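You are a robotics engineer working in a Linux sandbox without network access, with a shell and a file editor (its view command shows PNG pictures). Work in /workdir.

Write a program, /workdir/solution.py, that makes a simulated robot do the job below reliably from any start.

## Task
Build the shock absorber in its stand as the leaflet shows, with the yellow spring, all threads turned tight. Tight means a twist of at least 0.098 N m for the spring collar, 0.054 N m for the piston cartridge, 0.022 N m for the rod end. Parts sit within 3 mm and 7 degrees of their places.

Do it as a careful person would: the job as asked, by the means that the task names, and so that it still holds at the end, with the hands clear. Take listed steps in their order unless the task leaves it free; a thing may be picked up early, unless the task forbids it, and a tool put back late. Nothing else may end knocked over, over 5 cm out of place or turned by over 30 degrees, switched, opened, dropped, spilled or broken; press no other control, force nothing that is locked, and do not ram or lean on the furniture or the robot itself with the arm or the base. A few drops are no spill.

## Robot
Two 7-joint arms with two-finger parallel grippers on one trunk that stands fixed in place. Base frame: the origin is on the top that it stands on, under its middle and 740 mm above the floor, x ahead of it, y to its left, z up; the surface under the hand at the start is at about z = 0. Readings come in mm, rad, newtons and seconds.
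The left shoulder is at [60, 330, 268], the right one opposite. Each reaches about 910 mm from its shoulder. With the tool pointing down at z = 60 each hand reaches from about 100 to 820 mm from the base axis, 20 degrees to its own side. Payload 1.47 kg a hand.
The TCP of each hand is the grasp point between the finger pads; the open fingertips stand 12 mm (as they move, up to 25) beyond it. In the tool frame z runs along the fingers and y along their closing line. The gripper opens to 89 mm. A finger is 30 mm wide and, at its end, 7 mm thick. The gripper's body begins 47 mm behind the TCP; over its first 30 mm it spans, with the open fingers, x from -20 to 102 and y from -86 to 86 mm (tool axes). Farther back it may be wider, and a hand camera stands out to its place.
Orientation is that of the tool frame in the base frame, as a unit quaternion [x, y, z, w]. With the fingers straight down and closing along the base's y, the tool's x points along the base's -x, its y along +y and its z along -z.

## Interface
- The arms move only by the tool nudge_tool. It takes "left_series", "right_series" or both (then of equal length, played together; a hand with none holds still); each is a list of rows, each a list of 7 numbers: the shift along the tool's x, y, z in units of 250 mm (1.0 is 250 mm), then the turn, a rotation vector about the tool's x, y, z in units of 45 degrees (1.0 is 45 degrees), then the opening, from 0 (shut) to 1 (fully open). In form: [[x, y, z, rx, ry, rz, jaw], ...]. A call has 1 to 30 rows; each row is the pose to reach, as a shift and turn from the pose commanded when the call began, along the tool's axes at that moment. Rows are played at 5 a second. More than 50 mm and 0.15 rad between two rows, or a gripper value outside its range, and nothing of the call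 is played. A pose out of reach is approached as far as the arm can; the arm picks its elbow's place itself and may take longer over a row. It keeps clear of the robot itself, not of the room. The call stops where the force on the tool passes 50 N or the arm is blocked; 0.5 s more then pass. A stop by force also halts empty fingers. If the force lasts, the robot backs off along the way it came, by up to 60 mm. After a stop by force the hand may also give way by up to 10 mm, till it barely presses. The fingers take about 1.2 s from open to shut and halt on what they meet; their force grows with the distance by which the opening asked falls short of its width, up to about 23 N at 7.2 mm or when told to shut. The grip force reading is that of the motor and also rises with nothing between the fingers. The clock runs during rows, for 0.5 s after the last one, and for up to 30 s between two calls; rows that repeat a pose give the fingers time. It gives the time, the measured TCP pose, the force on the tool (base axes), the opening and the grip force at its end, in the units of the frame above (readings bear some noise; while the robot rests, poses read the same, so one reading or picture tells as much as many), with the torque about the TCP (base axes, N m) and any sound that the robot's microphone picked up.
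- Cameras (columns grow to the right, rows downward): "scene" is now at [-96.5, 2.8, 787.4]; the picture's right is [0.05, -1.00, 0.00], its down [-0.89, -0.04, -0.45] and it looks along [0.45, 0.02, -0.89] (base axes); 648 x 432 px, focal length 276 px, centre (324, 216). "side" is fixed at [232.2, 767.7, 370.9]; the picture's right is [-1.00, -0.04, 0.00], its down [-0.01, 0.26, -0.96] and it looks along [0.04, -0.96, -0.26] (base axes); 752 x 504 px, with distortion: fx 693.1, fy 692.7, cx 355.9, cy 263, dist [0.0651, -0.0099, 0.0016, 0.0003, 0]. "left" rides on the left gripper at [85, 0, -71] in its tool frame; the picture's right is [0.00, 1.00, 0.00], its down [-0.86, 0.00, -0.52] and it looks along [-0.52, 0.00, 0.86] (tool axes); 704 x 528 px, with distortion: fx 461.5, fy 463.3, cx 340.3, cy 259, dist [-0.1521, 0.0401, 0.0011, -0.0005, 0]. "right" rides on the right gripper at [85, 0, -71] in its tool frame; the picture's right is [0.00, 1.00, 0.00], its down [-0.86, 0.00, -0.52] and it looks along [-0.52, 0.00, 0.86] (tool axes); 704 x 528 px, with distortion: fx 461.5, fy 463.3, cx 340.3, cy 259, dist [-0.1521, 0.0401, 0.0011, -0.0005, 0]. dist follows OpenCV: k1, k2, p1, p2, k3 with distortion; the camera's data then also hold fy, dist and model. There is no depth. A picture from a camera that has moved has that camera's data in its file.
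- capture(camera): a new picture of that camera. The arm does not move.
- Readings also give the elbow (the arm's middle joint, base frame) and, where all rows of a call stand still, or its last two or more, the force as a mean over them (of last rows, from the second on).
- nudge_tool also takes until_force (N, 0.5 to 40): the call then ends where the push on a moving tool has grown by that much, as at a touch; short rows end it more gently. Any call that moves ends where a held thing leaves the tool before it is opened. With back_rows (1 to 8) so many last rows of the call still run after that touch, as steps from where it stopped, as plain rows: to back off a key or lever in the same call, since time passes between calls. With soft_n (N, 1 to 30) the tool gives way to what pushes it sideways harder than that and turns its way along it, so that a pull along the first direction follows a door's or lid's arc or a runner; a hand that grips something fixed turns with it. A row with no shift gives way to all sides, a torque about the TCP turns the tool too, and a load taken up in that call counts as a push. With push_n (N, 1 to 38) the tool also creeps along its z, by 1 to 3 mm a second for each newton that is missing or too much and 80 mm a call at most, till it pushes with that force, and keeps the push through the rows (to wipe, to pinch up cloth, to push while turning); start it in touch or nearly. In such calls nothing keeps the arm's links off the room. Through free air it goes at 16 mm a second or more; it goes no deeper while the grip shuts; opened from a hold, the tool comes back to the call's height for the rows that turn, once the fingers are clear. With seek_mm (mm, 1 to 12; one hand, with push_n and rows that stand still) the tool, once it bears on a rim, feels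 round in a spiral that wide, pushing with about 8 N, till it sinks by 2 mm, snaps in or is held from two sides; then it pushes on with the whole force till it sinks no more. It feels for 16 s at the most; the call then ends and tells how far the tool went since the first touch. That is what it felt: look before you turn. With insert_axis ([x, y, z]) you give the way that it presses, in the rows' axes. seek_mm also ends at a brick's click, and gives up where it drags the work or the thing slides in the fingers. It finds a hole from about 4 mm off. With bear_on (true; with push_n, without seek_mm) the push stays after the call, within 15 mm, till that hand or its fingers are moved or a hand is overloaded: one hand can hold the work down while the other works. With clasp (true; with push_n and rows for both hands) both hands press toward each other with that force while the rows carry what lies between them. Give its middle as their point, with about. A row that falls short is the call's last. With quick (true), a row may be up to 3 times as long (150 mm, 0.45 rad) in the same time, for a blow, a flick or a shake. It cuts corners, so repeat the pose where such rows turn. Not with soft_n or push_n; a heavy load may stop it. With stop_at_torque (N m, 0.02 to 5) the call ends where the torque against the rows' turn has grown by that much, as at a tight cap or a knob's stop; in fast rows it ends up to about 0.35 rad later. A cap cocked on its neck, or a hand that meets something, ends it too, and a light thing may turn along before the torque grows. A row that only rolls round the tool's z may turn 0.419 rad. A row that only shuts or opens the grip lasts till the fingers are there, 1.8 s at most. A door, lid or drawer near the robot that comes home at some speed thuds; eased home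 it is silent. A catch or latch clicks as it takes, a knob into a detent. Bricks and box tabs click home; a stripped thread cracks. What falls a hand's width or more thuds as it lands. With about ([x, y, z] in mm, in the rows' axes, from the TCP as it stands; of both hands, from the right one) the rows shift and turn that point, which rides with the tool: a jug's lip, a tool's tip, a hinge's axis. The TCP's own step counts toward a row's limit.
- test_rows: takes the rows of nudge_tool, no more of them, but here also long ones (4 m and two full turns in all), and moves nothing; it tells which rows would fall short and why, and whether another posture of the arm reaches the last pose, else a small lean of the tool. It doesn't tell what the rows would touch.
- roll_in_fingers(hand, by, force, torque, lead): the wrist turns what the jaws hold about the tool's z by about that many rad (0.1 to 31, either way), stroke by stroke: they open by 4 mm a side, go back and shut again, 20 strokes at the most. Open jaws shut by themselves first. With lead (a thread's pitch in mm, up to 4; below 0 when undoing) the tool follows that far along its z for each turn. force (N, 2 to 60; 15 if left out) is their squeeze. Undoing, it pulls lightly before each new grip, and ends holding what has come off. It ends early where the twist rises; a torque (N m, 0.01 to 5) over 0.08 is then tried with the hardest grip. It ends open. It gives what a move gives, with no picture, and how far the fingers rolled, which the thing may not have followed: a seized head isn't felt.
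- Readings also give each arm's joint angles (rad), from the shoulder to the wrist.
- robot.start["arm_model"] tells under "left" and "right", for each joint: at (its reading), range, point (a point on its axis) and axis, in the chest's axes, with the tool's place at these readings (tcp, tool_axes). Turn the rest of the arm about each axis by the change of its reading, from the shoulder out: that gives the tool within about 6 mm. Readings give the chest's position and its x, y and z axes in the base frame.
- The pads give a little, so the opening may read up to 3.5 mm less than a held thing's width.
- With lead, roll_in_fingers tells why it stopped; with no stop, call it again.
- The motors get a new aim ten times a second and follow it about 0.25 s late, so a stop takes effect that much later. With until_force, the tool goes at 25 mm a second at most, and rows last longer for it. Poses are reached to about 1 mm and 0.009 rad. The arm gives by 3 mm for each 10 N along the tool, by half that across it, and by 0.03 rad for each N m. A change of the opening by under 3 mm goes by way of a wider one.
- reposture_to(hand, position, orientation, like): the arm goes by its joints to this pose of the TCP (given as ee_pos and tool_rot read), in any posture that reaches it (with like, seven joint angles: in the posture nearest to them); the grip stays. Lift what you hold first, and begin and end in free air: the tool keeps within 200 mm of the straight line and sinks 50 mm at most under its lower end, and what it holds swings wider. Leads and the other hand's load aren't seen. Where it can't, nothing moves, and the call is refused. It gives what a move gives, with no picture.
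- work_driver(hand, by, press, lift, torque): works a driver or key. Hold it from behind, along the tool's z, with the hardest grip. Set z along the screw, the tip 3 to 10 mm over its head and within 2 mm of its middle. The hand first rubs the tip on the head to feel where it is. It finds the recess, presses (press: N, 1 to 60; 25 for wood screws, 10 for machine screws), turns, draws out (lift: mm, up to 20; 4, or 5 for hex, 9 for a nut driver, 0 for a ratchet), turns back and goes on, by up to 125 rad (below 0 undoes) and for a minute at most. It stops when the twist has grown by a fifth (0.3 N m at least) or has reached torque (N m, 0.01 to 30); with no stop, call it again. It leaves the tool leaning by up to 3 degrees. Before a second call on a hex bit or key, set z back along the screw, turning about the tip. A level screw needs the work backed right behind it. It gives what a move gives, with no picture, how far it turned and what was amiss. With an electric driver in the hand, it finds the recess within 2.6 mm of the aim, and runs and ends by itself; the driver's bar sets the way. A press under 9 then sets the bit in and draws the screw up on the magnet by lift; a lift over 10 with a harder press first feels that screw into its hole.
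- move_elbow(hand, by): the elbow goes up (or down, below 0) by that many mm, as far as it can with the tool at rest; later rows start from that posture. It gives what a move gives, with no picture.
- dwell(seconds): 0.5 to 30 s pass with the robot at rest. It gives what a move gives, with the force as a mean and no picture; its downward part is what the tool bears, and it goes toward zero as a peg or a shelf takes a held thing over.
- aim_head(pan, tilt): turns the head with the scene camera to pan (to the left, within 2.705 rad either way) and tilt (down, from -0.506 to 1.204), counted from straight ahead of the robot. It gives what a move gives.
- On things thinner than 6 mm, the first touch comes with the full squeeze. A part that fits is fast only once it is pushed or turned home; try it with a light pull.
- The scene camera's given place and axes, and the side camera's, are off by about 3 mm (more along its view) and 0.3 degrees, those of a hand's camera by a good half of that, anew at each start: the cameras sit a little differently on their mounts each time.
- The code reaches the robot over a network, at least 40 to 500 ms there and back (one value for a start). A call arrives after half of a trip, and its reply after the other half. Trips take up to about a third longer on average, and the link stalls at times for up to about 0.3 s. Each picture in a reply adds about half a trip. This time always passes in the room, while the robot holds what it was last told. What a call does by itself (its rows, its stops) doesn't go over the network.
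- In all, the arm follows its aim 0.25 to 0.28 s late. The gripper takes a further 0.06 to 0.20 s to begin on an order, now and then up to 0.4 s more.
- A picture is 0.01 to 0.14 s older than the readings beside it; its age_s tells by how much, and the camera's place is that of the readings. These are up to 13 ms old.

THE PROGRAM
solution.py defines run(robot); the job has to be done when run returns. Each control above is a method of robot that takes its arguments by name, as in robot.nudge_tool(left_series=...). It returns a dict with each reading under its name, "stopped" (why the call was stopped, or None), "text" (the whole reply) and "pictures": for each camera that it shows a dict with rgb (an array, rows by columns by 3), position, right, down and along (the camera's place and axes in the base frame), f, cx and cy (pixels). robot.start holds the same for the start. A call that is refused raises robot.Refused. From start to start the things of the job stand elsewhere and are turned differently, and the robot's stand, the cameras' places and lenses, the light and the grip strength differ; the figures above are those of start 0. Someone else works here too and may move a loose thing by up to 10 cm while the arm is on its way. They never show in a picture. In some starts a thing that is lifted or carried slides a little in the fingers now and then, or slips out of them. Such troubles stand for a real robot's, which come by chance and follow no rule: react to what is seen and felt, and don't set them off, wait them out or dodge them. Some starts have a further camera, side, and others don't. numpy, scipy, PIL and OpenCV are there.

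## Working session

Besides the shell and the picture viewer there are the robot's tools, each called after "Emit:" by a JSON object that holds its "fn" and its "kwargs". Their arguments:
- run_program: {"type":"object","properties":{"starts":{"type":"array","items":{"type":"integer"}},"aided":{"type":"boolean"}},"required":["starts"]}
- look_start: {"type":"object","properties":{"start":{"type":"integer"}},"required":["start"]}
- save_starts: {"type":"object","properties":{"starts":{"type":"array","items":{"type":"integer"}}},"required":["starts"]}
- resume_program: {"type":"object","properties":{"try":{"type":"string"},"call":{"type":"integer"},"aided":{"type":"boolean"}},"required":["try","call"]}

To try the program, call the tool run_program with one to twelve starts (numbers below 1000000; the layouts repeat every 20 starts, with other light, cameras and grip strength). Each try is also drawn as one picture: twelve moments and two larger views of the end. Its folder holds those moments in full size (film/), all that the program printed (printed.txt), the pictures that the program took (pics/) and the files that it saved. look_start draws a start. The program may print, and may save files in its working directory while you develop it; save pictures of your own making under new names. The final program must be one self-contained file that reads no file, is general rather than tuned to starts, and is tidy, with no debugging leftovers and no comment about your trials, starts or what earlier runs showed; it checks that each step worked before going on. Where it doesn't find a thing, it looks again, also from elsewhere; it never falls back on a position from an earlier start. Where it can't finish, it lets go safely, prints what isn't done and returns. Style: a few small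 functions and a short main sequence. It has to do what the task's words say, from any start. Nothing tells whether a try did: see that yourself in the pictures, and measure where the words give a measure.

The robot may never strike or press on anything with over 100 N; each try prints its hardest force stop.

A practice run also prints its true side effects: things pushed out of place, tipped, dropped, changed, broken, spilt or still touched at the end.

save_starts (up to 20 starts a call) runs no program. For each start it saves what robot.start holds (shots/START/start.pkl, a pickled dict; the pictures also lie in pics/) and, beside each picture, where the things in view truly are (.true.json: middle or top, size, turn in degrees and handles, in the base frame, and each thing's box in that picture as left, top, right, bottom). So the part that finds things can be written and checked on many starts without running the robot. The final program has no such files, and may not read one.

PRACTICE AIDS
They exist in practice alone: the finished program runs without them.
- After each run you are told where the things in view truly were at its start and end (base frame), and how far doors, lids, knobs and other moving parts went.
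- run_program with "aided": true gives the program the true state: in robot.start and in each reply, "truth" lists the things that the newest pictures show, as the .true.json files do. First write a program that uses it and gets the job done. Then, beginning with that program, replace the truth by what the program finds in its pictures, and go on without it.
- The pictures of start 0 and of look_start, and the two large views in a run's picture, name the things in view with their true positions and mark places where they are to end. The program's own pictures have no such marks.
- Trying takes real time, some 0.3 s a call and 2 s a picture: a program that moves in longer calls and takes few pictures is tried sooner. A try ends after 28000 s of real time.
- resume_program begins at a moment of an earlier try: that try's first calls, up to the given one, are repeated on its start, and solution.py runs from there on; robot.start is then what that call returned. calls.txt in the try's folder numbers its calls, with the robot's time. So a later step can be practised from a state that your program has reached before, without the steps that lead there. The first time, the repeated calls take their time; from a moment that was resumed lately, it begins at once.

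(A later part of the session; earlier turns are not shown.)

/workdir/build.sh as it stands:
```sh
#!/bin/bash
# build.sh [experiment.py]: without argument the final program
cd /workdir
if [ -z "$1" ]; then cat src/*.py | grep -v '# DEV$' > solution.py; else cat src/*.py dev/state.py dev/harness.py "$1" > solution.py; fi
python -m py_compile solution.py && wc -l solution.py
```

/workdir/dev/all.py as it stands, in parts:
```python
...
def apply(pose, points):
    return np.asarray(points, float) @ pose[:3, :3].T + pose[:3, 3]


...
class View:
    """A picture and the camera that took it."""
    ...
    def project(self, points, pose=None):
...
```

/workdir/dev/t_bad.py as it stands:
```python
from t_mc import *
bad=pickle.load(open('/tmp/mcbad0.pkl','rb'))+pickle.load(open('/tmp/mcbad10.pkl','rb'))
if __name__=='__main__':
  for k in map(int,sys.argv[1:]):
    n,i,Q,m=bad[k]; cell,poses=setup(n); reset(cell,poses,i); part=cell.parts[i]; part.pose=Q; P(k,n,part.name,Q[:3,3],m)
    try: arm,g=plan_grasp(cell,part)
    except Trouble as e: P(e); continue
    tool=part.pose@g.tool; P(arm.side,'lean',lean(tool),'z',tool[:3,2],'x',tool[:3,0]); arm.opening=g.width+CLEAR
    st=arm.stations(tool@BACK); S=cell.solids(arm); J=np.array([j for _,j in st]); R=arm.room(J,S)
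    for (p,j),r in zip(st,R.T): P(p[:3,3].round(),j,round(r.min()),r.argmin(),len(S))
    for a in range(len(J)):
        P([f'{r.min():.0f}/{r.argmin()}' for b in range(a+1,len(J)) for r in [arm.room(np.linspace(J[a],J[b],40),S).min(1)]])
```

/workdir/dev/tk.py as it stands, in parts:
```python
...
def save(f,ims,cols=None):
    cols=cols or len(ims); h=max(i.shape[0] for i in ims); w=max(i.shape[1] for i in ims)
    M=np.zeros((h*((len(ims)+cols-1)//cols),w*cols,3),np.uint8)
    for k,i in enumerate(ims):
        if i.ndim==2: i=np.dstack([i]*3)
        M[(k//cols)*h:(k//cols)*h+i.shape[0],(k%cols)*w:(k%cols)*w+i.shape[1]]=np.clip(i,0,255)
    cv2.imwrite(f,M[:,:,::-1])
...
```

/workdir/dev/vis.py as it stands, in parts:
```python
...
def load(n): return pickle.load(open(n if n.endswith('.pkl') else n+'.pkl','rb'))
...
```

```bash
cd /workdir/dev; export OMP_NUM_THREADS=1; (timeout 550 python t_plan2.py 0 1 2 3 4 5 6 7 8 9 > /tmp/p0.txt 2>&1 &  timeout 550 python t_plan2.py 10 11 13 14 15 16 17 18 19 > /tmp/p1.txt 2>&1; wait); cat /tmp/p0.txt /tmp/p1.txt; tail -n 25 /tmp/mc0.txt /tmp/mc1.txt | cut -c1-150
```

```text
 0 l p180 l0 x0 z14 HO >w18 z80 l90,90|l p0 l0 x0 z22       |r p0 l0 x0 z14       |r p0 l0 x-6 z21      |l p0 l0 x-0 z14      |r p15 l23 x0 z22     |l p0 l0 x0 z18       
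 1 r p180 l0 x0 z14 HO >w18 z80 l90,90|l p0 l0 x0 z22       |r p0 l0 x-0 z14      |l p0 l0 x0 z22       |r p90 l6 x52 z18 HO >w26 z79 l47,47|r p30 l22 x0 z22     |r p0 l0 x-0 z21      
 2 r p180 l0 x0 z14 HO >w18 z80 l90,90|l p0 l0 x0 z22       |l p0 l0 x-0 z14      |r p0 l0 x-0 z21      |r p0 l0 x0 z14       |l p15 l15 x0 z22     |r p0 l0 x-6 z18      
 3 l p180 l0 x-0 z14 HO >w18 z80 l90,90|l p15 l26 x0 z22     |l p0 l0 x-0 z14      |r p60 l32 x11 z22    |r p0 l0 x0 z14       |r p15 l15 x0 z22     |r p105 l7 x-6 z22 HO NOHO
 4 r p180 l0 x0 z14 HO >w18 z80 l90,90|r p0 l0 x0 z22       |r p0 l0 x0 z14       |r p0 l0 x-0 z21      |l p0 l0 x0 z14       |l p0 l0 x-0 z18      |l p105 l2 x6 z22 HO NOHO
 5 r p180 l0 x0 z14 HO >w18 z80 l90,90|r p15 l15 x11 z22    |r p0 l0 x0 z14       |l p0 l0 x0 z22       |r p15 l15 x0 z19     |r p0 l0 x0 z18       |l p0 l0 x0 z18       
 6 l p180 l0 x0 z14 HO >w18 z80 l90,90|l p0 l0 x-0 z21      |l p0 l0 x-0 z14      |l p0 l0 x-0 z21      |r p0 l0 x-0 z14      |r p15 l2 x-0 z18     |l p0 l0 x0 z14       
 7 l p180 l0 x0 z14 HO >w18 z80 l90,90|l p0 l0 x0 z22       |r p0 l0 x-0 z14      |l p0 l0 x-0 z21      |r p0 l0 x0 z14       |r p0 l0 x-6 z21      |l p0 l0 x0 z14       
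 8 l p180 l0 x-0 z14 HO >w18 z80 l90,90|l p15 l24 x0 z22     |r p0 l0 x0 z14       |l p0 l0 x11 z21      |r p60 l31 x-0 z21    |r p0 l0 x-0 z18      |l p0 l0 x0 z14       
 9 r p180 l0 x0 z14 HO >w18 z80 l90,90|l p0 l27 x0 z22      |l p0 l0 x0 z14       |r p0 l0 x-0 z21      |l p0 l0 x0 z14       |r p0 l0 x11 z18      |l p0 l0 x0 z18       
10 l p180 l0 x0 z14 HO >w18 z80 l90,90|r p0 l0 x0 z22       |r p0 l0 x-0 z14      |r p0 l0 x0 z21       |l p90 l6 x52 z18 HO >w26 z79 l47,47|r p15 l23 x0 z22     |l p105 l7 x-6 z22 HO NOHO
11 l p180 l0 x0 z14 HO >w18 z80 l90,90|r p15 l15 x11 z22    |r p30 l30 x0 z14     |l p0 l0 x-0 z21      |r p60 l31 x0 z22     |r p0 l0 x0 z18       |l p0 l0 x0 z18       
13 l p180 l0 x0 z14 HO >w18 z80 l90,90|r p15 l10 x-11 z22   |l p0 l0 x0 z14       |r p0 l0 x11 z21      |l p0 l0 x-0 z14      |l p0 l0 x11 z21      |l p0 l0 x6 z14       
14 l p180 l0 x0 z14 HO >w18 z80 l90,90|r p0 l0 x0 z22       |l p0 l0 x0 z14       |l p0 l0 x-0 z21      |r p0 l0 x0 z14       |r p15 l15 x0 z22     |r p90 l7 x0 z24 HO NOHO
15 l p180 l0 x0 z14 HO >w18 z80 l90,90|l p0 l0 x0 z22       |r p0 l0 x0 z14       |r p0 l0 x-0 z21      |r p0 l0 x0 z14       |r p15 l22 x0 z22     |l p0 l0 x0 z14       
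16 l p180 l0 x0 z14 HO >w18 z80 l90,90|r p0 l28 x-6 z21     |r p0 l0 x0 z14       |r p15 l15 x11 z22    |r p15 l15 x0 z14     |r p0 l0 x-0 z21      |l p0 l12 x0 z18      
17 r p180 l0 x0 z14 HO >w18 z80 l90,90|r p0 l0 x0 z22       |l p0 l0 x0 z14       |l p30 l30 x11 z22    |r p30 l30 x0 z14     |l p15 l19 x0 z21     |l p0 l0 x0 z18       
18 r p180 l0 x0 z14 HO >w18 z80 l90,90|l p0 l0 x0 z22       |r p0 l0 x0 z14       |l p0 l0 x-0 z21      |r p0 l0 x0 z14       |r p0 l0 x-0 z18      |l p0 l0 x0 z14       
19 l p180 l0 x0 z14 HO >w18 z80 l90,90|r p0 l0 x0 z22       |r p0 l0 x0 z14       |l p0 l35 x11 z21     |r p15 l15 x0 z14     |l p15 l15 x0 z22     |r p0 l0 x0 z18       
==> /tmp/mc0.txt <==
1 yellow spring [ 180. -166.   13.] rel [-139.  -32.] tilt 90 ['noroute', 'ok'] 340 s
1 rod end [ 345. -339.    9.] rel [  26. -205.] tilt 0 ['nograsp'] 5 s
2 spring cup [ 162. -317.   -0.] rel [-157. -184.] tilt 0 ['noroute', 'ok'] 15 s
3 yellow spring [  50. -129.   77.] rel [-169. -145.] tilt 180 ['noroute', 'ok'] 50 s
3 rod end [129. 264.   7.] rel [-90. 248.] tilt 98 ['nograsp'] 2 s
4 bump stop [ 236. -349.   19.] rel [ -83. -215.] tilt 180 ['noroute', 'noroute', 'noroute', 'noroute'] 36 s
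4 bump stop [ 260. -344.   19.] rel [ -60. -210.] tilt 180 ['noroute', 'noroute', 'noroute', 'noroute'] 25 s
5 spring collar [ 124. -255.    0.] rel [-145. -120.] tilt 0 ['nograsp'] 31 s
7 spring cup [68. 29. -0.] rel [-201.   13.] tilt 0 ['noroute', 'noroute', 'noroute', 'noroute'] 89 s
300 cases 9 troubled 6 failed

==> /tmp/mc1.txt <==
11 spring collar [  26. -104.    0.] rel [-243.  -20.] tilt 0 ['noroute', 'ok'] 88 s
11 yellow spring [ 71. -88.  14.] rel [-198.   -5.] tilt 91 ['noroute', 'noroute', 'noroute', 'ok'] 74 s
13 spring cup [ 163. -307.   -0.] rel [-105. -323.] tilt 0 ['noroute', 'ok'] 7 s
13 rod end [ 62. 193.   0.] rel [-207.  177.] tilt 0 ['noroute', 'ok'] 50 s
17 bump stop [ 40. 201.   0.] rel [-179.  135.] tilt 0 ['noroute', 'ok'] 57 s
17 bump stop [ 33. 220.   0.] rel [-186.  154.] tilt 0 ['noroute', 'noroute', 'ok'] 46 s
17 yellow spring [ 55. -68.  77.] rel [-164. -134.] tilt 180 ['noroute', 'ok'] 17 s
17 yellow spring [ -35. -179.   77.] rel [-254. -245.] tilt 180 ['noroute', 'noroute', 'noroute', 'noroute'] 136 s
17 yellow spring [   7. -200.   77.] rel [-212. -266.] tilt 180 ['noroute', 'noroute', 'noroute', 'ok'] 321 s
270 cases 9 troubled 1 failed
```

```bash
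cd /workdir; cd dev; export OMP_NUM_THREADS=1; cp /tmp/mc0.txt /tmp/mc0_old.txt; cp /tmp/mc1.txt /tmp/mc1_old.txt; (python t_mc.py 5 0 1 2 3 4 5 6 7 8 9 > /tmp/mc0.txt 2>&1 & python t_mc.py 5 10 11 13 14 15 16 17 18 19 > /tmp/mc1.txt 2>&1; wait); cat /tmp/mc0.txt /tmp/mc1.txt | cut -c1-150
```

```text
Still running in the background as job /tmp/bash_jobs.1000/d7a5899a74a2 (pid 17039).
```

```bash
ls /tmp/bash_jobs.1000/d7a5899a74a2; cat /tmp/mc0.txt /tmp/mc1.txt | cut -c1-150; pgrep -af t_mc
```

```text
pid
rc
stderr
stdout
waiter
1 rod end [ 345. -339.    9.] rel [  26. -205.] tilt 0 ['nograsp'] 3 s
3 rod end [129. 264.   7.] rel [-90. 248.] tilt 98 ['nograsp'] 1 s
5 spring collar [ 124. -255.    0.] rel [-145. -120.] tilt 0 ['nograsp'] 28 s
7 spring cup [68. 29. -0.] rel [-201.   13.] tilt 0 ['noroute', 'noroute', 'noroute', 'ok'] 83 s
300 cases 4 troubled 3 failed
11 spring collar [  26. -104.    0.] rel [-243.  -20.] tilt 0 ['noroute', 'ok'] 7 s
11 spring collar [  34. -128.    0.] rel [-235.  -44.] tilt 0 ['noroute', 'ok'] 37 s
11 yellow spring [ 71. -88.  14.] rel [-198.   -5.] tilt 91 ['noroute', 'ok'] 42 s
13 rod end [ 62. 193.   0.] rel [-207.  177.] tilt 0 ['noroute', 'ok'] 16 s
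17 bump stop [ 40. 201.   0.] rel [-179.  135.] tilt 0 ['noroute', 'ok'] 42 s
17 bump stop [ 33. 220.   0.] rel [-186.  154.] tilt 0 ['noroute', 'noroute', 'ok'] 60 s
17 yellow spring [ -35. -179.   77.] rel [-254. -245.] tilt 180 ['noroute', 'noroute', 'noroute', 'noroute'] 177 s
17 yellow spring [   7. -200.   77.] rel [-212. -266.] tilt 180 ['noroute', 'noroute', 'noroute', 'ok'] 176 s
270 cases 8 troubled 1 failed
```

```bash
cd /workdir; grep -n -i "block\|leant" runs/033_start84/calls.txt | cut -c1-260; sed -n 448,453p runs/033_start84/calls.txt | cut -c1-200; sed -n '/===== rod end/,$p' runs/030_start47/out.txt | cut -c1-200 | head -20; grep -n "" runs/030_start47/calls.txt | sed -n '488,500p' | cut -c1-120; cat dev/t_shove.py | head -30
```

```text
448 1114.0 s nudge_tool
449 1114.4 s capture
450 1118.5 s reposture_to
451 1119.9 s reposture_to
452 1121.3 s reposture_to
453 1124.4 s nudge_tool
488:488 1241.5 s nudge_tool
489:489 1243.5 s nudge_tool
490:490 1245.3 s nudge_tool
491:491 1248.8 s nudge_tool
492:492 1252.3 s reposture_to
493:493 1253.6 s nudge_tool
494:494 1255.5 s nudge_tool
495:495 1259.5 s reposture_to
496:496 1260.8 s nudge_tool
497:497 1261.3 s capture
498:498 1263.6 s reposture_to
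499:499 1264.9 s nudge_tool
500:500 1265.2 s capture
from t_bad import *
import at
def case(k):
    if k=='47':
        R=at.Run('030_start47'); n=[k for nm,k in R.steps if nm=='spring cup'][4]; c=R.at(n-8); Q=c.parts[5].pose; n,i=7,5
    elif k=='14': n,i,Q=14,3,shift(469,12,-.4)
    else: n,i,Q,m=bad[int(k)]
    cell,poses=setup(n); reset(cell,poses,i); cell.parts[i].pose=Q; return cell,cell.parts[i]
if __name__=='__main__':
  for k in sys.argv[1:]:
    cell,part=case(k); t=time.time(); P(k,part.name,part.pose[:3,3].round())
    try:
        shove(cell,part); a=[a for a in cell.arms if a.opening<80][0]; P('  ',a.side,'z',a.aim[:3,2],'at',a.aim[:3,3].round(),'lean',round(lean(a.aim)),'->',part.pose[:3,3].round(),round(time.time()-t),'s')
        a.slide(a.aim@BACK); a.park(); a.opening=89.; P('  ',attempt(cell,part),flush=True)
    except Trouble as e: P('  ',e,round(time.time()-t),'s',flush=True)
```

```bash
cd /workdir; pgrep -af "t_mc" ; ./build.sh; cp solution.py /tmp/final_candidate_2.py; grep -n "DEV\|state(\|true(\|brief(\|open(" solution.py
```

```text
1652 solution.py
```

Emit:
{"fn": "run_program", "kwargs": {"starts": [124,125,139,127,134,123,130,136]}}

```text
start 124: the program ran to its end; ended at 1625 s after 689 calls; force stops 0; side effects: none; picture: runs/034_start124/film.png
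truly, at the start (base frame, mm): shock body middle [274.0, -24.0, 47.0], turned -90.0 degrees; bump stop middle [320.0, -353.0, 14.0], turned 92.0 degrees; yellow spring middle [405.0, 64.0, 48.0], turned 10.0 degrees; spring cup middle [163.0, -186.0, 6.0], turned 153.0 degrees; spring collar middle [376.0, -41.0, 13.0], turned 177.0 degrees; piston cartridge middle [286.0, -64.0, 43.0], turned -165.0 degrees; rod end middle [319.0, 121.0, 5.0], turned -12.0 degrees; shock leaflet middle [593.0, -204.0, 133.0], turned -78.0 degrees; green spring middle [359.0, -319.0, 48.0], turned -90.0 degrees; shock stand middle [289.0, -134.0, 21.0], turned -90.0 degrees; shock board middle [319.0, -134.0, 12.0], turned -90.0 degrees
truly, at the end (base frame, mm): shock body middle [289.0, -134.0, 51.0], turned -92.0 degrees; bump stop middle [289.0, -135.0, 106.0], turned -104.0 degrees; yellow spring middle [289.0, -135.0, 86.0], turned 72.0 degrees; spring cup middle [289.0, -135.0, 127.0], turned -108.0 degrees; spring collar middle [289.0, -134.0, 43.0], turned 74.0 degrees; piston cartridge middle [289.0, -135.0, 107.0], turned -45.0 degrees; rod end middle [289.0, -135.0, 145.0], turned 89.0 degrees; green spring middle [359.0, -319.0, 48.0], turned -90.0 degrees; folded blue t-shirt middle [313.0, 615.0, 31.0], turned -89.0 degrees; shock leaflet middle [593.0, -204.0, 133.0], turned -78.0 degrees
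Trying again: the spring cup slipped out of the fingers.
Trying again: the fingers did not close on the spring cup.
Trying again: no way to hand the rod end over.
The shock absorber is built.

start 125: the program ran to its end; ended at 1309 s after 539 calls; force stops 0; side effects: none; picture: runs/034_start125/film.png
truly, at the start (base frame, mm): shock body middle [224.0, -24.0, 47.0], turned -90.0 degrees; bump stop middle [145.0, 34.0, 5.0], turned -56.0 degrees; yellow spring middle [117.0, -217.0, 39.0], turned -15.0 degrees; spring cup middle [359.0, -190.0, 15.0], turned 34.0 degrees; spring collar middle [215.0, -294.0, 13.0], turned -112.0 degrees; piston cartridge middle [394.0, -78.0, 34.0], turned -155.0 degrees; rod end middle [146.0, 97.0, 13.0], turned 154.0 degrees; shock leaflet middle [547.0, -59.0, 133.0], turned -94.0 degrees; green spring middle [309.0, -319.0, 48.0], turned -90.0 degrees; shock board middle [269.0, -134.0, 12.0], turned -90.0 degrees; shock stand middle [239.0, -134.0, 21.0], turned -90.0 degrees
truly, at the end (base frame, mm): shock body middle [239.0, -133.0, 51.0], turned -92.0 degrees; bump stop middle [240.0, -133.0, 106.0], turned 114.0 degrees; yellow spring middle [239.0, -133.0, 86.0], turned 102.0 degrees; spring cup middle [239.0, -133.0, 127.0], turned -91.0 degrees; spring collar middle [239.0, -133.0, 43.0], turned 42.0 degrees; piston cartridge middle [239.0, -133.0, 107.0], turned -37.0 degrees; rod end middle [239.0, -133.0, 145.0], turned -91.0 degrees; green spring middle [309.0, -319.0, 48.0], turned -90.0 degrees; folded blue t-shirt middle [264.0, 615.0, 31.0], turned -89.0 degrees
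The shock absorber is built.

start 139: the program ran to its end; ended at 1193 s after 428 calls; force stops 0; side effects: none; picture: runs/034_start139/film.png
truly, at the start (base frame, mm): shock body middle [274.0, 26.0, 47.0], turned -90.0 degrees; bump stop middle [191.0, 138.0, 5.0], turned 32.0 degrees; yellow spring middle [149.0, -160.0, 39.0], turned 15.0 degrees; spring cup middle [173.0, -258.0, 6.0], turned 33.0 degrees; spring collar middle [136.0, -45.0, 4.0], turned 136.0 degrees; piston cartridge middle [400.0, -260.0, 43.0], turned -155.0 degrees; rod end middle [439.0, -254.0, 13.0], turned -142.0 degrees; shock leaflet middle [582.0, -123.0, 133.0], turned -96.0 degrees; green spring middle [359.0, -269.0, 48.0], turned -90.0 degrees; shock board middle [319.0, -84.0, 12.0], turned -90.0 degrees; shock stand middle [289.0, -84.0, 21.0], turned -90.0 degrees
truly, at the end (base frame, mm): shock body middle [289.0, -82.0, 51.0], turned 91.0 degrees; bump stop middle [191.0, 138.0, 5.0], turned 32.0 degrees; yellow spring middle [149.0, -160.0, 39.0], turned 15.0 degrees; spring cup middle [173.0, -258.0, 6.0], turned 33.0 degrees; spring collar middle [34.0, -48.0, 4.0], turned 113.0 degrees; piston cartridge middle [400.0, -260.0, 43.0], turned -155.0 degrees; rod end middle [439.0, -254.0, 13.0], turned -142.0 degrees; green spring middle [359.0, -269.0, 48.0], turned -90.0 degrees
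Trying again: the fingers did not close on the spring collar.
Trying again: no way to take the spring collar.
Trying again: no way to take the spring collar.
Trying again: no way to get at the spring collar.
Trying again: no way to get at the spring collar.
Trying again: no way to get at the spring collar.
Trying again: no way to get at the spring collar.
Trying again: no way to take the spring collar.
Trying again: no way to get at the spring collar.
Trying again: no way to get at the spring collar.
Trying again: no way to get at the spring collar.
Trying again: no way to get at the spring collar.
Stopped: the spring collar could not be built in. Not done: building in the spring collar, building in the piston cartridge, building in the bump stop, building in the yellow spring, building in the spring cup, building in the rod end, setting it straight.

start 127: the program ran to its end; ended at 1259 s after 533 calls; force stops 0; side effects: none; picture: runs/034_start127/film.png
truly, at the start (base frame, mm): shock body middle [224.0, 126.0, 47.0], turned -90.0 degrees; bump stop middle [346.0, 129.0, 14.0], turned 30.0 degrees; yellow spring middle [106.0, -60.0, 39.0], turned -26.0 degrees; spring cup middle [144.0, 13.0, 6.0], turned -38.0 degrees; spring collar middle [362.0, 2.0, 13.0], turned -167.0 degrees; piston cartridge middle [309.0, -56.0, 43.0], turned 78.0 degrees; rod end middle [332.0, 180.0, 22.0], turned -56.0 degrees; green spring middle [309.0, -169.0, 48.0], turned -90.0 degrees; shock leaflet middle [543.0, 24.0, 133.0], turned -79.0 degrees; shock stand middle [239.0, 16.0, 21.0], turned -90.0 degrees; shock board middle [269.0, 16.0, 12.0], turned -90.0 degrees; blue t-shirt middle [522.0, 784.0, 30.0], its own corners (two of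 the hem, then the upper outer ends) [[600.0, 698.0, 25.0], [614.0, 743.0, 30.0], [571.0, 907.0, 21.0], [599.0, 770.0, 73.0]], the middle of its top edge [478.0, 840.0, 13.0], 20% lying open
truly, at the end (base frame, mm): shock body middle [239.0, 16.0, 51.0], turned -92.0 degrees; bump stop middle [239.0, 15.0, 106.0], turned -66.0 degrees; yellow spring middle [239.0, 16.0, 86.0], turned -132.0 degrees; spring cup middle [240.0, 15.0, 127.0], turned 10.0 degrees; spring collar middle [239.0, 16.0, 43.0], turned -67.0 degrees; piston cartridge middle [239.0, 15.0, 107.0], turned -56.0 degrees; rod end middle [239.0, 15.0, 145.0], turned 49.0 degrees; green spring middle [309.0, -169.0, 48.0], turned -90.0 degrees
The shock absorber is built.

start 134: the program ran to its end; ended at 1313 s after 549 calls; force stops 0; side effects: none; picture: runs/034_start134/film.png
truly, at the start (base frame, mm): shock body middle [274.0, 76.0, 47.0], turned -90.0 degrees; bump stop middle [390.0, 51.0, 14.0], turned -116.0 degrees; yellow spring middle [433.0, -5.0, 39.0], turned 166.0 degrees; spring cup middle [102.0, -17.0, 6.0], turned -89.0 degrees; spring collar middle [385.0, -19.0, 13.0], turned 78.0 degrees; piston cartridge middle [447.0, 102.0, 34.0], turned 51.0 degrees; rod end middle [200.0, -60.0, 5.0], turned -74.0 degrees; green spring middle [359.0, -219.0, 48.0], turned -90.0 degrees; shock leaflet middle [601.0, -104.0, 133.0], turned -84.0 degrees; shock stand middle [289.0, -34.0, 21.0], turned -90.0 degrees; shock board middle [319.0, -34.0, 12.0], turned -90.0 degrees
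truly, at the end (base frame, mm): shock body middle [289.0, -33.0, 51.0], turned -93.0 degrees; bump stop middle [289.0, -34.0, 106.0], turned 95.0 degrees; yellow spring middle [290.0, -33.0, 86.0], turned 108.0 degrees; spring cup middle [289.0, -33.0, 127.0], turned 146.0 degrees; spring collar middle [289.0, -33.0, 43.0], turned -69.0 degrees; piston cartridge middle [289.0, -33.0, 107.0], turned 95.0 degrees; rod end middle [289.0, -33.0, 145.0], turned -89.0 degrees; green spring middle [359.0, -219.0, 48.0], turned -90.0 degrees
Trying again: no way to hand the rod end over.
The shock absorber is built.

start 123: the program ran to its end; ended at 1582 s after 612 calls; force stops 0; side effects: none; picture: runs/034_start123/film.png
truly, at the start (base frame, mm): shock body middle [174.0, 126.0, 47.0], turned -90.0 degrees; bump stop middle [332.0, -49.0, 7.0], turned 93.0 degrees; yellow spring middle [70.0, -67.0, 39.0], turned 137.0 degrees; spring cup middle [135.0, -175.0, 15.0], turned -115.0 degrees; spring collar middle [290.0, 259.0, 12.0], turned 117.0 degrees; piston cartridge middle [127.0, 115.0, 43.0], turned 59.0 degrees; rod end middle [223.0, 272.0, 5.0], turned 172.0 degrees; shock leaflet middle [464.0, -87.0, 133.0], turned -88.0 degrees; shock board middle [219.0, 16.0, 12.0], turned -90.0 degrees; green spring middle [259.0, -169.0, 48.0], turned -90.0 degrees; shock stand middle [189.0, 16.0, 21.0], turned -90.0 degrees; blue t-shirt middle [472.0, 784.0, 30.0], its own corners (two of the hem, then the upper outer ends) [[550.0, 698.0, 25.0], [564.0, 743.0, 30.0], [521.0, 907.0, 21.0], [549.0, 770.0, 73.0]], the middle of its top edge [428.0, 840.0, 13.0], 20% lying open; folded blue t-shirt middle [214.0, 765.0, 31.0],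 turned -89.0 degrees; folded blue t-shirt middle [222.0, 769.0, 10.0], turned -91.0 degrees
truly, at the end (base frame, mm): shock body middle [189.0, 16.0, 51.0], turned -92.0 degrees; bump stop middle [189.0, 15.0, 106.0], turned 89.0 degrees; yellow spring middle [189.0, 15.0, 86.0], turned -92.0 degrees; spring cup middle [189.0, 15.0, 127.0], turned 17.0 degrees; spring collar middle [189.0, 16.0, 43.0], turned -177.0 degrees; piston cartridge middle [189.0, 15.0, 107.0], turned -63.0 degrees; rod end middle [189.0, 15.0, 145.0], turned -85.0 degrees; green spring middle [259.0, -169.0, 48.0], turned -90.0 degrees
Trying again: no way to hand the rod end over.
The shock absorber is built.

start 130: the program ran to its end; ended at 1538 s after 655 calls; force stops 0; side effects: none; picture: runs/034_start130/film.png
truly, at the start (base frame, mm): shock body middle [274.0, 76.0, 47.0], turned -90.0 degrees; bump stop middle [404.0, -160.0, 14.0], turned -126.0 degrees; yellow spring middle [471.0, 12.0, 13.0], turned -92.0 degrees; spring cup middle [427.0, -84.0, 10.0], turned 56.0 degrees; spring collar middle [183.0, 142.0, 4.0], turned 2.0 degrees; piston cartridge middle [357.0, -260.0, 43.0], turned -129.0 degrees; rod end middle [436.0, 97.0, 5.0], turned 78.0 degrees; shock leaflet middle [603.0, -79.0, 133.0], turned -103.0 degrees; green spring middle [359.0, -219.0, 48.0], turned -90.0 degrees; shock board middle [319.0, -34.0, 12.0], turned -90.0 degrees; shock stand middle [289.0, -34.0, 21.0], turned -90.0 degrees
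truly, at the end (base frame, mm): shock body middle [289.0, -35.0, 51.0], turned -93.0 degrees; bump stop middle [289.0, -35.0, 106.0], turned 14.0 degrees; yellow spring middle [289.0, -35.0, 86.0], turned -1.0 degrees; spring cup middle [289.0, -35.0, 127.0], turned 61.0 degrees; spring collar middle [289.0, -34.0, 43.0], turned 171.0 degrees; piston cartridge middle [289.0, -35.0, 107.0], turned -39.0 degrees; rod end middle [289.0, -35.0, 145.0], turned -41.0 degrees; green spring middle [359.0, -219.0, 48.0], turned -90.0 degrees
Trying again: the bump stop slipped out of the fingers.
Trying again: no way to hand the rod end over.
The shock absorber is built.

start 136: the program ran to its end; ended at 1666 s after 572 calls; force stops 0; side effects: none; picture: runs/034_start136/film.png
truly, at the start (base frame, mm): shock body middle [224.0, 26.0, 47.0], turned -90.0 degrees; bump stop middle [122.0, -1.0, 5.0], turned -74.0 degrees; yellow spring middle [85.0, -148.0, 39.0], turned 77.0 degrees; spring cup middle [284.0, -189.0, 15.0], turned 94.0 degrees; spring collar middle [376.0, -125.0, 10.0], turned 56.0 degrees; piston cartridge middle [170.0, -92.0, 43.0], turned 176.0 degrees; rod end middle [373.0, 160.0, 13.0], turned 88.0 degrees; green spring middle [309.0, -269.0, 48.0], turned -90.0 degrees; shock leaflet middle [549.0, -84.0, 133.0], turned -82.0 degrees; shock stand middle [239.0, -84.0, 21.0], turned -90.0 degrees; shock board middle [269.0, -84.0, 12.0], turned -90.0 degrees
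truly, at the end (base frame, mm): shock body middle [239.0, -85.0, 51.0], turned -92.0 degrees; bump stop middle [239.0, -85.0, 106.0], turned 98.0 degrees; yellow spring middle [240.0, -86.0, 86.0], turned -149.0 degrees; spring cup middle [239.0, -86.0, 127.0], turned -74.0 degrees; spring collar middle [239.0, -84.0, 43.0], turned 71.0 degrees; piston cartridge middle [239.0, -85.0, 107.0], turned 29.0 degrees; rod end middle [239.0, -85.0, 145.0], turned -89.0 degrees; green spring middle [309.0, -269.0, 48.0], turned -90.0 degrees
The shock absorber is built.
```

```bash
cd /workdir; ls runs/034_start139/pics | grep png | tr '\n' ' ' | cut -c1-1800; echo; grep -n "" runs/034_start139/calls.txt | sed -n '125,200p' | awk '{printf "%s %s %s | ", $1,$2,$4}'; cat dev/mont.py
```

```text
000_left.png 000_right.png 000_scene.png 000_side.png 007_scene.png 010_left.png 014_left.png 018_left.png 021_left.png 026_left.png 030_left.png 034_left.png 037_left.png 041_left.png 046_right.png 049_right.png 053_right.png 056_right.png 061_right.png 065_right.png 069_right.png 072_right.png 076_right.png 082_left.png 086_left.png 091_left.png 096_left.png 108_left.png 111_right.png 115_right.png 134_right.png 137_left.png 142_left.png 157_right.png 160_right.png 163_right.png 167_right.png 171_right.png 174_right.png 180_right.png 196_right.png 200_right.png 204_right.png 209_left.png 213_left.png 216_left.png 219_left.png 222_left.png 228_right.png 231_right.png 234_right.png 237_right.png 240_right.png 245_right.png 250_right.png 256_right.png 264_right.png 269_right.png 275_right.png 293_right.png 298_right.png 304_right.png 315_right.png 318_right.png 323_right.png 335_right.png 338_right.png 343_right.png 355_right.png 360_right.png 366_right.png 377_right.png 382_right.png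 387_right.png 407_right.png 412_right.png 416_right.png 427_right.png 432_right.png 437_right.png 445_right.png 450_right.png 455_right.png 463_right.png 468_right.png 473_right.png 

125:125 245.6 nudge_tool | 126:126 248.9 nudge_tool | 127:127 250.8 nudge_tool | 128:128 253.4 reposture_to | 129:129 254.6 nudge_tool | 130:130 254.7 capture | 131:131 256.9 reposture_to | 132:132 258.0 nudge_tool | 133:133 258.2 capture | 134:134 260.0 reposture_to | 135:135 261.1 nudge_tool | 136:136 261.3 capture | 137:137 263.1 nudge_tool | 138:138 265.3 reposture_to | 139:139 266.4 nudge_tool | 140:140 266.5 capture | 141:141 268.3 reposture_to | 142:142 269.4 nudge_tool | 143:143 269.6 capture | 144:144 273.4 reposture_to | 145:145 274.5 nudge_tool | 146:146 274.6 capture | 147:147 278.5 nudge_tool | 148:148 281.0 reposture_to | 149:149 285.1 reposture_to | 150:150 286.2 nudge_tool | 151:151 286.4 capture | 152:152 289.5 nudge_tool | 153:153 290.5 nudge_tool | 154:154 291.6 nudge_tool | 155:155 293.1 nudge_tool | 156:156 294.1 nudge_tool | 157:157 296.1 nudge_tool | 158:158 297.2 nudge_tool | 159:159 298.3 nudge_tool | 160:160 299.8 nudge_tool | 161:161 303.1 nudge_tool | 162:162 307.0 reposture_to | 163:163 309.1 nudge_tool | 164:164 312.3 reposture_to | 165:165 313.4 nudge_tool | 166:166 313.5 capture | 167:167 315.0 reposture_to | 168:168 317.5 reposture_to | 169:169 318.6 nudge_tool | 170:170 318.7 capture | 171:171 321.8 reposture_to | 172:172 322.9 nudge_tool | 173:173 323.1 capture | 174:174 329.2 reposture_to | 175:175 330.3 nudge_tool | 176:176 335.5 reposture_to | 177:177 336.8 nudge_tool | 178:178 337.0 capture | 179:179 339.0 reposture_to | 180:180 340.1 nudge_tool | 181:181 340.4 capture | 182:182 343.4 reposture_to | 183:183 344.5 nudge_tool | 184:184 344.7 capture | 185:185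 347.9 reposture_to | 186:186 349.0 nudge_tool | 187:187 349.2 capture | 188:188 350.6 reposture_to | 189:189 351.7 nudge_tool | 190:190 351.9 capture | 191:191 354.1 reposture_to | 192:192 355.2 nudge_tool | 193:193 359.7 reposture_to | 194:194 360.9 nudge_tool | 195:195 361.0 capture | 196:196 363.4 reposture_to | 197:197 364.5 nudge_tool | 198:198 364.7 capture | 199:199 368.2 reposture_to | 200:200 369.3 nudge_tool | import sys
from PIL import Image
def mont(files,out,cols,scale=1):
    ims=[Image.open(f).convert('RGB') for f in files]
    w=max(i.width for i in ims);h=max(i.height for i in ims)
    w=int(w*scale);h=int(h*scale)
    rows=(len(ims)+cols-1)//cols
    M=Image.new('RGB',(w*cols,h*rows))
    for k,i in enumerate(ims):
        M.paste(i.resize((int(i.width*scale),int(i.height*scale)),Image.LANCZOS),((k%cols)*w,(k//cols)*h))
    M.save(out)
if __name__=='__main__':
    mont(sys.argv[4:],sys.argv[1],int(sys.argv[2]),float(sys.argv[3]))
```

View /workdir/runs/034_start139/film.png

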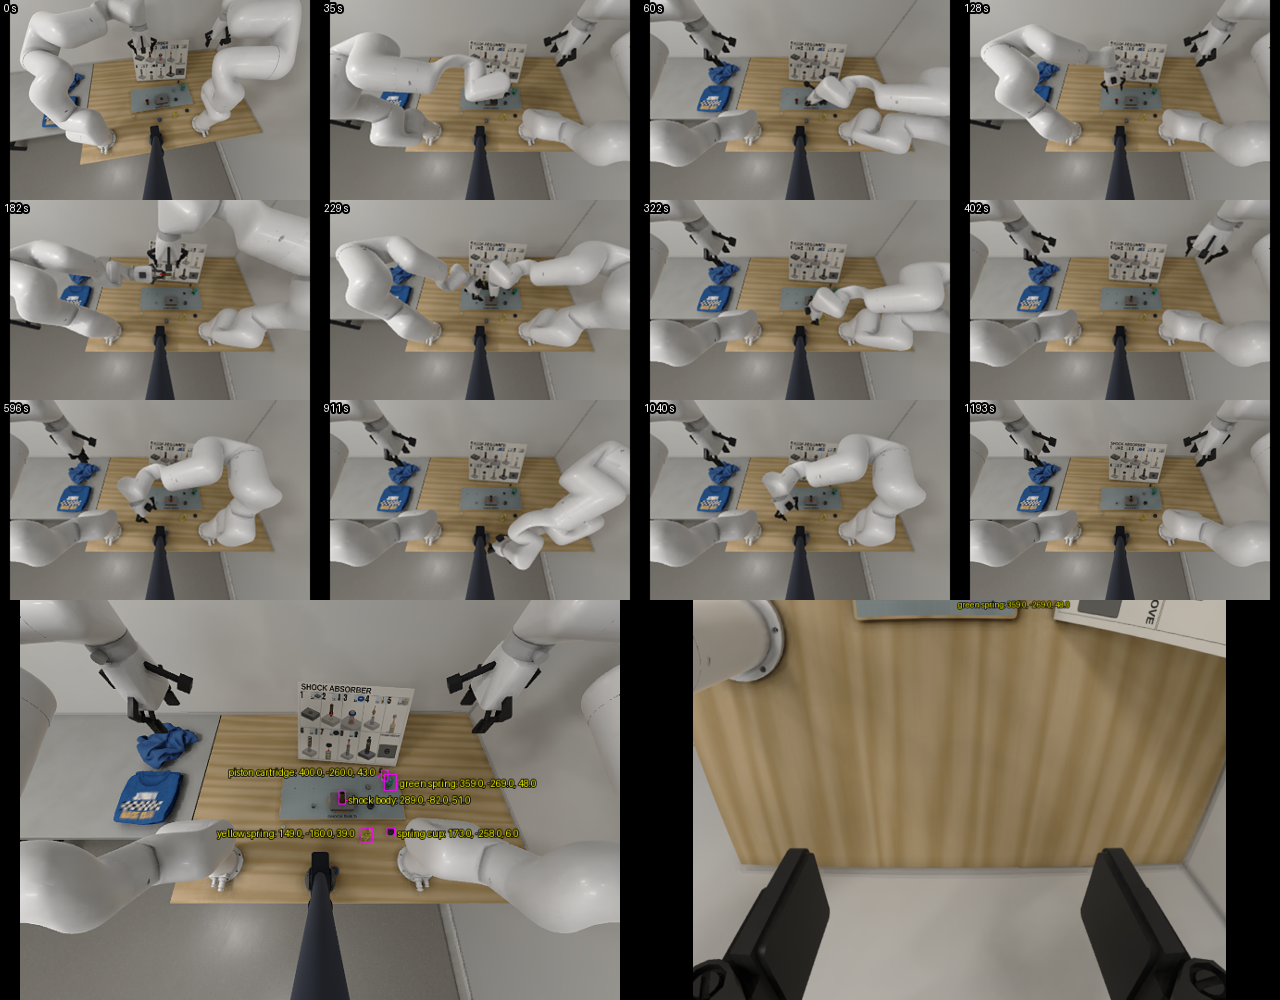

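```bash
cd /workdir/runs/034_start139/pics; python /workdir/dev/mont.py /workdir/dev/m.png 3 0.72 180_right.png 245_right.png 250_right.png 256_right.png 264_right.png 269_right.png; cat 245_right.json | head -c 900
```

```text
{"position": [223.1, -27.7, 113.8], "right": [-0.0002, -1.0, -0.0007], "down": [-0.57, -0.0005, 0.8216], "along": [-0.8216, 0.0005, -0.57], "f": 461.5, "cx": 340.3, "cy": 259.0, "fy": 463.3, "dist": [-0.1521, 0.0401, 0.0011, -0.0005, 0], "model": "radial", "age_s": 0.047}
```

View /workdir/dev/m.png

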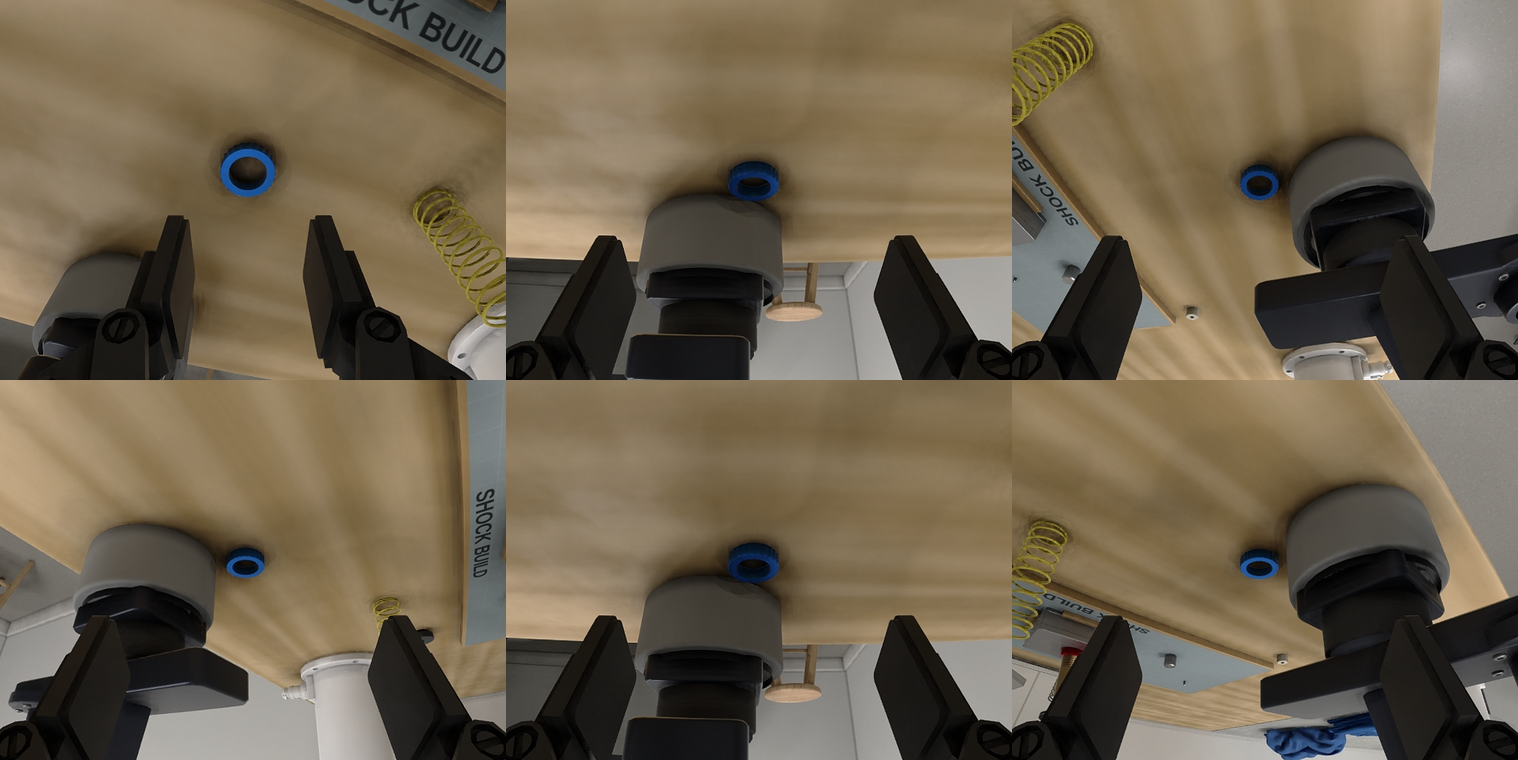

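```bash
cd /workdir/dev; cat > t_pole.py <<'EOF'
from tk import *
import builtins
D='/workdir/runs/034_start139/pics/'
def view(n):
    j=json.load(open(D+n+'.json')); j['rgb']=cv2.imread(D+n+'.png')[:,:,::-1].copy(); return View(j)
def draw(v,curves,S=2):
    im=cv2.resize(np.uint8(np.clip(v.rgb**0.75*4.2,0,255)),None,fx=S,fy=S,interpolation=cv2.INTER_CUBIC)
    for pts,col in curves:
        cv2.polylines(im,[np.int32((v.project(np.array(pts,float))*S+0.5*(S-1))*8)],False,col,1,cv2.LINE_AA,3)
    return im
def ring(x,y,r,z,F=np.eye(4)):
    a=np.linspace(0,2*np.pi,60); return apply(F,np.c_[x+r*np.cos(a),y+r*np.sin(a),z+0*a])
def boxl(lo,hi):
    (a,b,c),(d,e,f)=lo,hi
    return [[(a,b,c),(d,b,c),(d,e,c),(a,e,c),(a,b,c),(a,b,f),(d,b,f),(d,e,f),(a,e,f),(a,b,f)],[(d,b,c),(d,b,f)],[(d,e,c),(d,e,f)],[(a,e,c),(a,e,f)]]
if __name__=='__main__':
    x,r,h=map(float,sys.argv[1:4])
    cur=[(ring(x,0,r,0),(255,0,0)),(ring(x,0,r,h),(255,0,0)),(ring(34,-48,14.2,8),(255,255,0))]
    cur+=[(l,(0,255,0)) for l in boxl((-30,-28,0),(35,28,112))]+[(l,(0,255,255)) for l in boxl((0,-28,78),(78,28,112))]
    ims=[]
    for n in ['245_right','250_right','256_right','269_right']:
        v=view(n); im=draw(v,cur); c=np.int32(v.project(np.array([[15.,0,55]]))[0]*2)
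        x0=int(np.clip(c[0]-380,0,im.shape[1]-760)); y0=int(np.clip(c[1]-300,0,im.shape[0]-600)); ims.append(im[y0:y0+600,x0:x0+760])
    save('m.png',ims,2)
EOF
python t_pole.py 0 40 40
```

```text
(no output)
```

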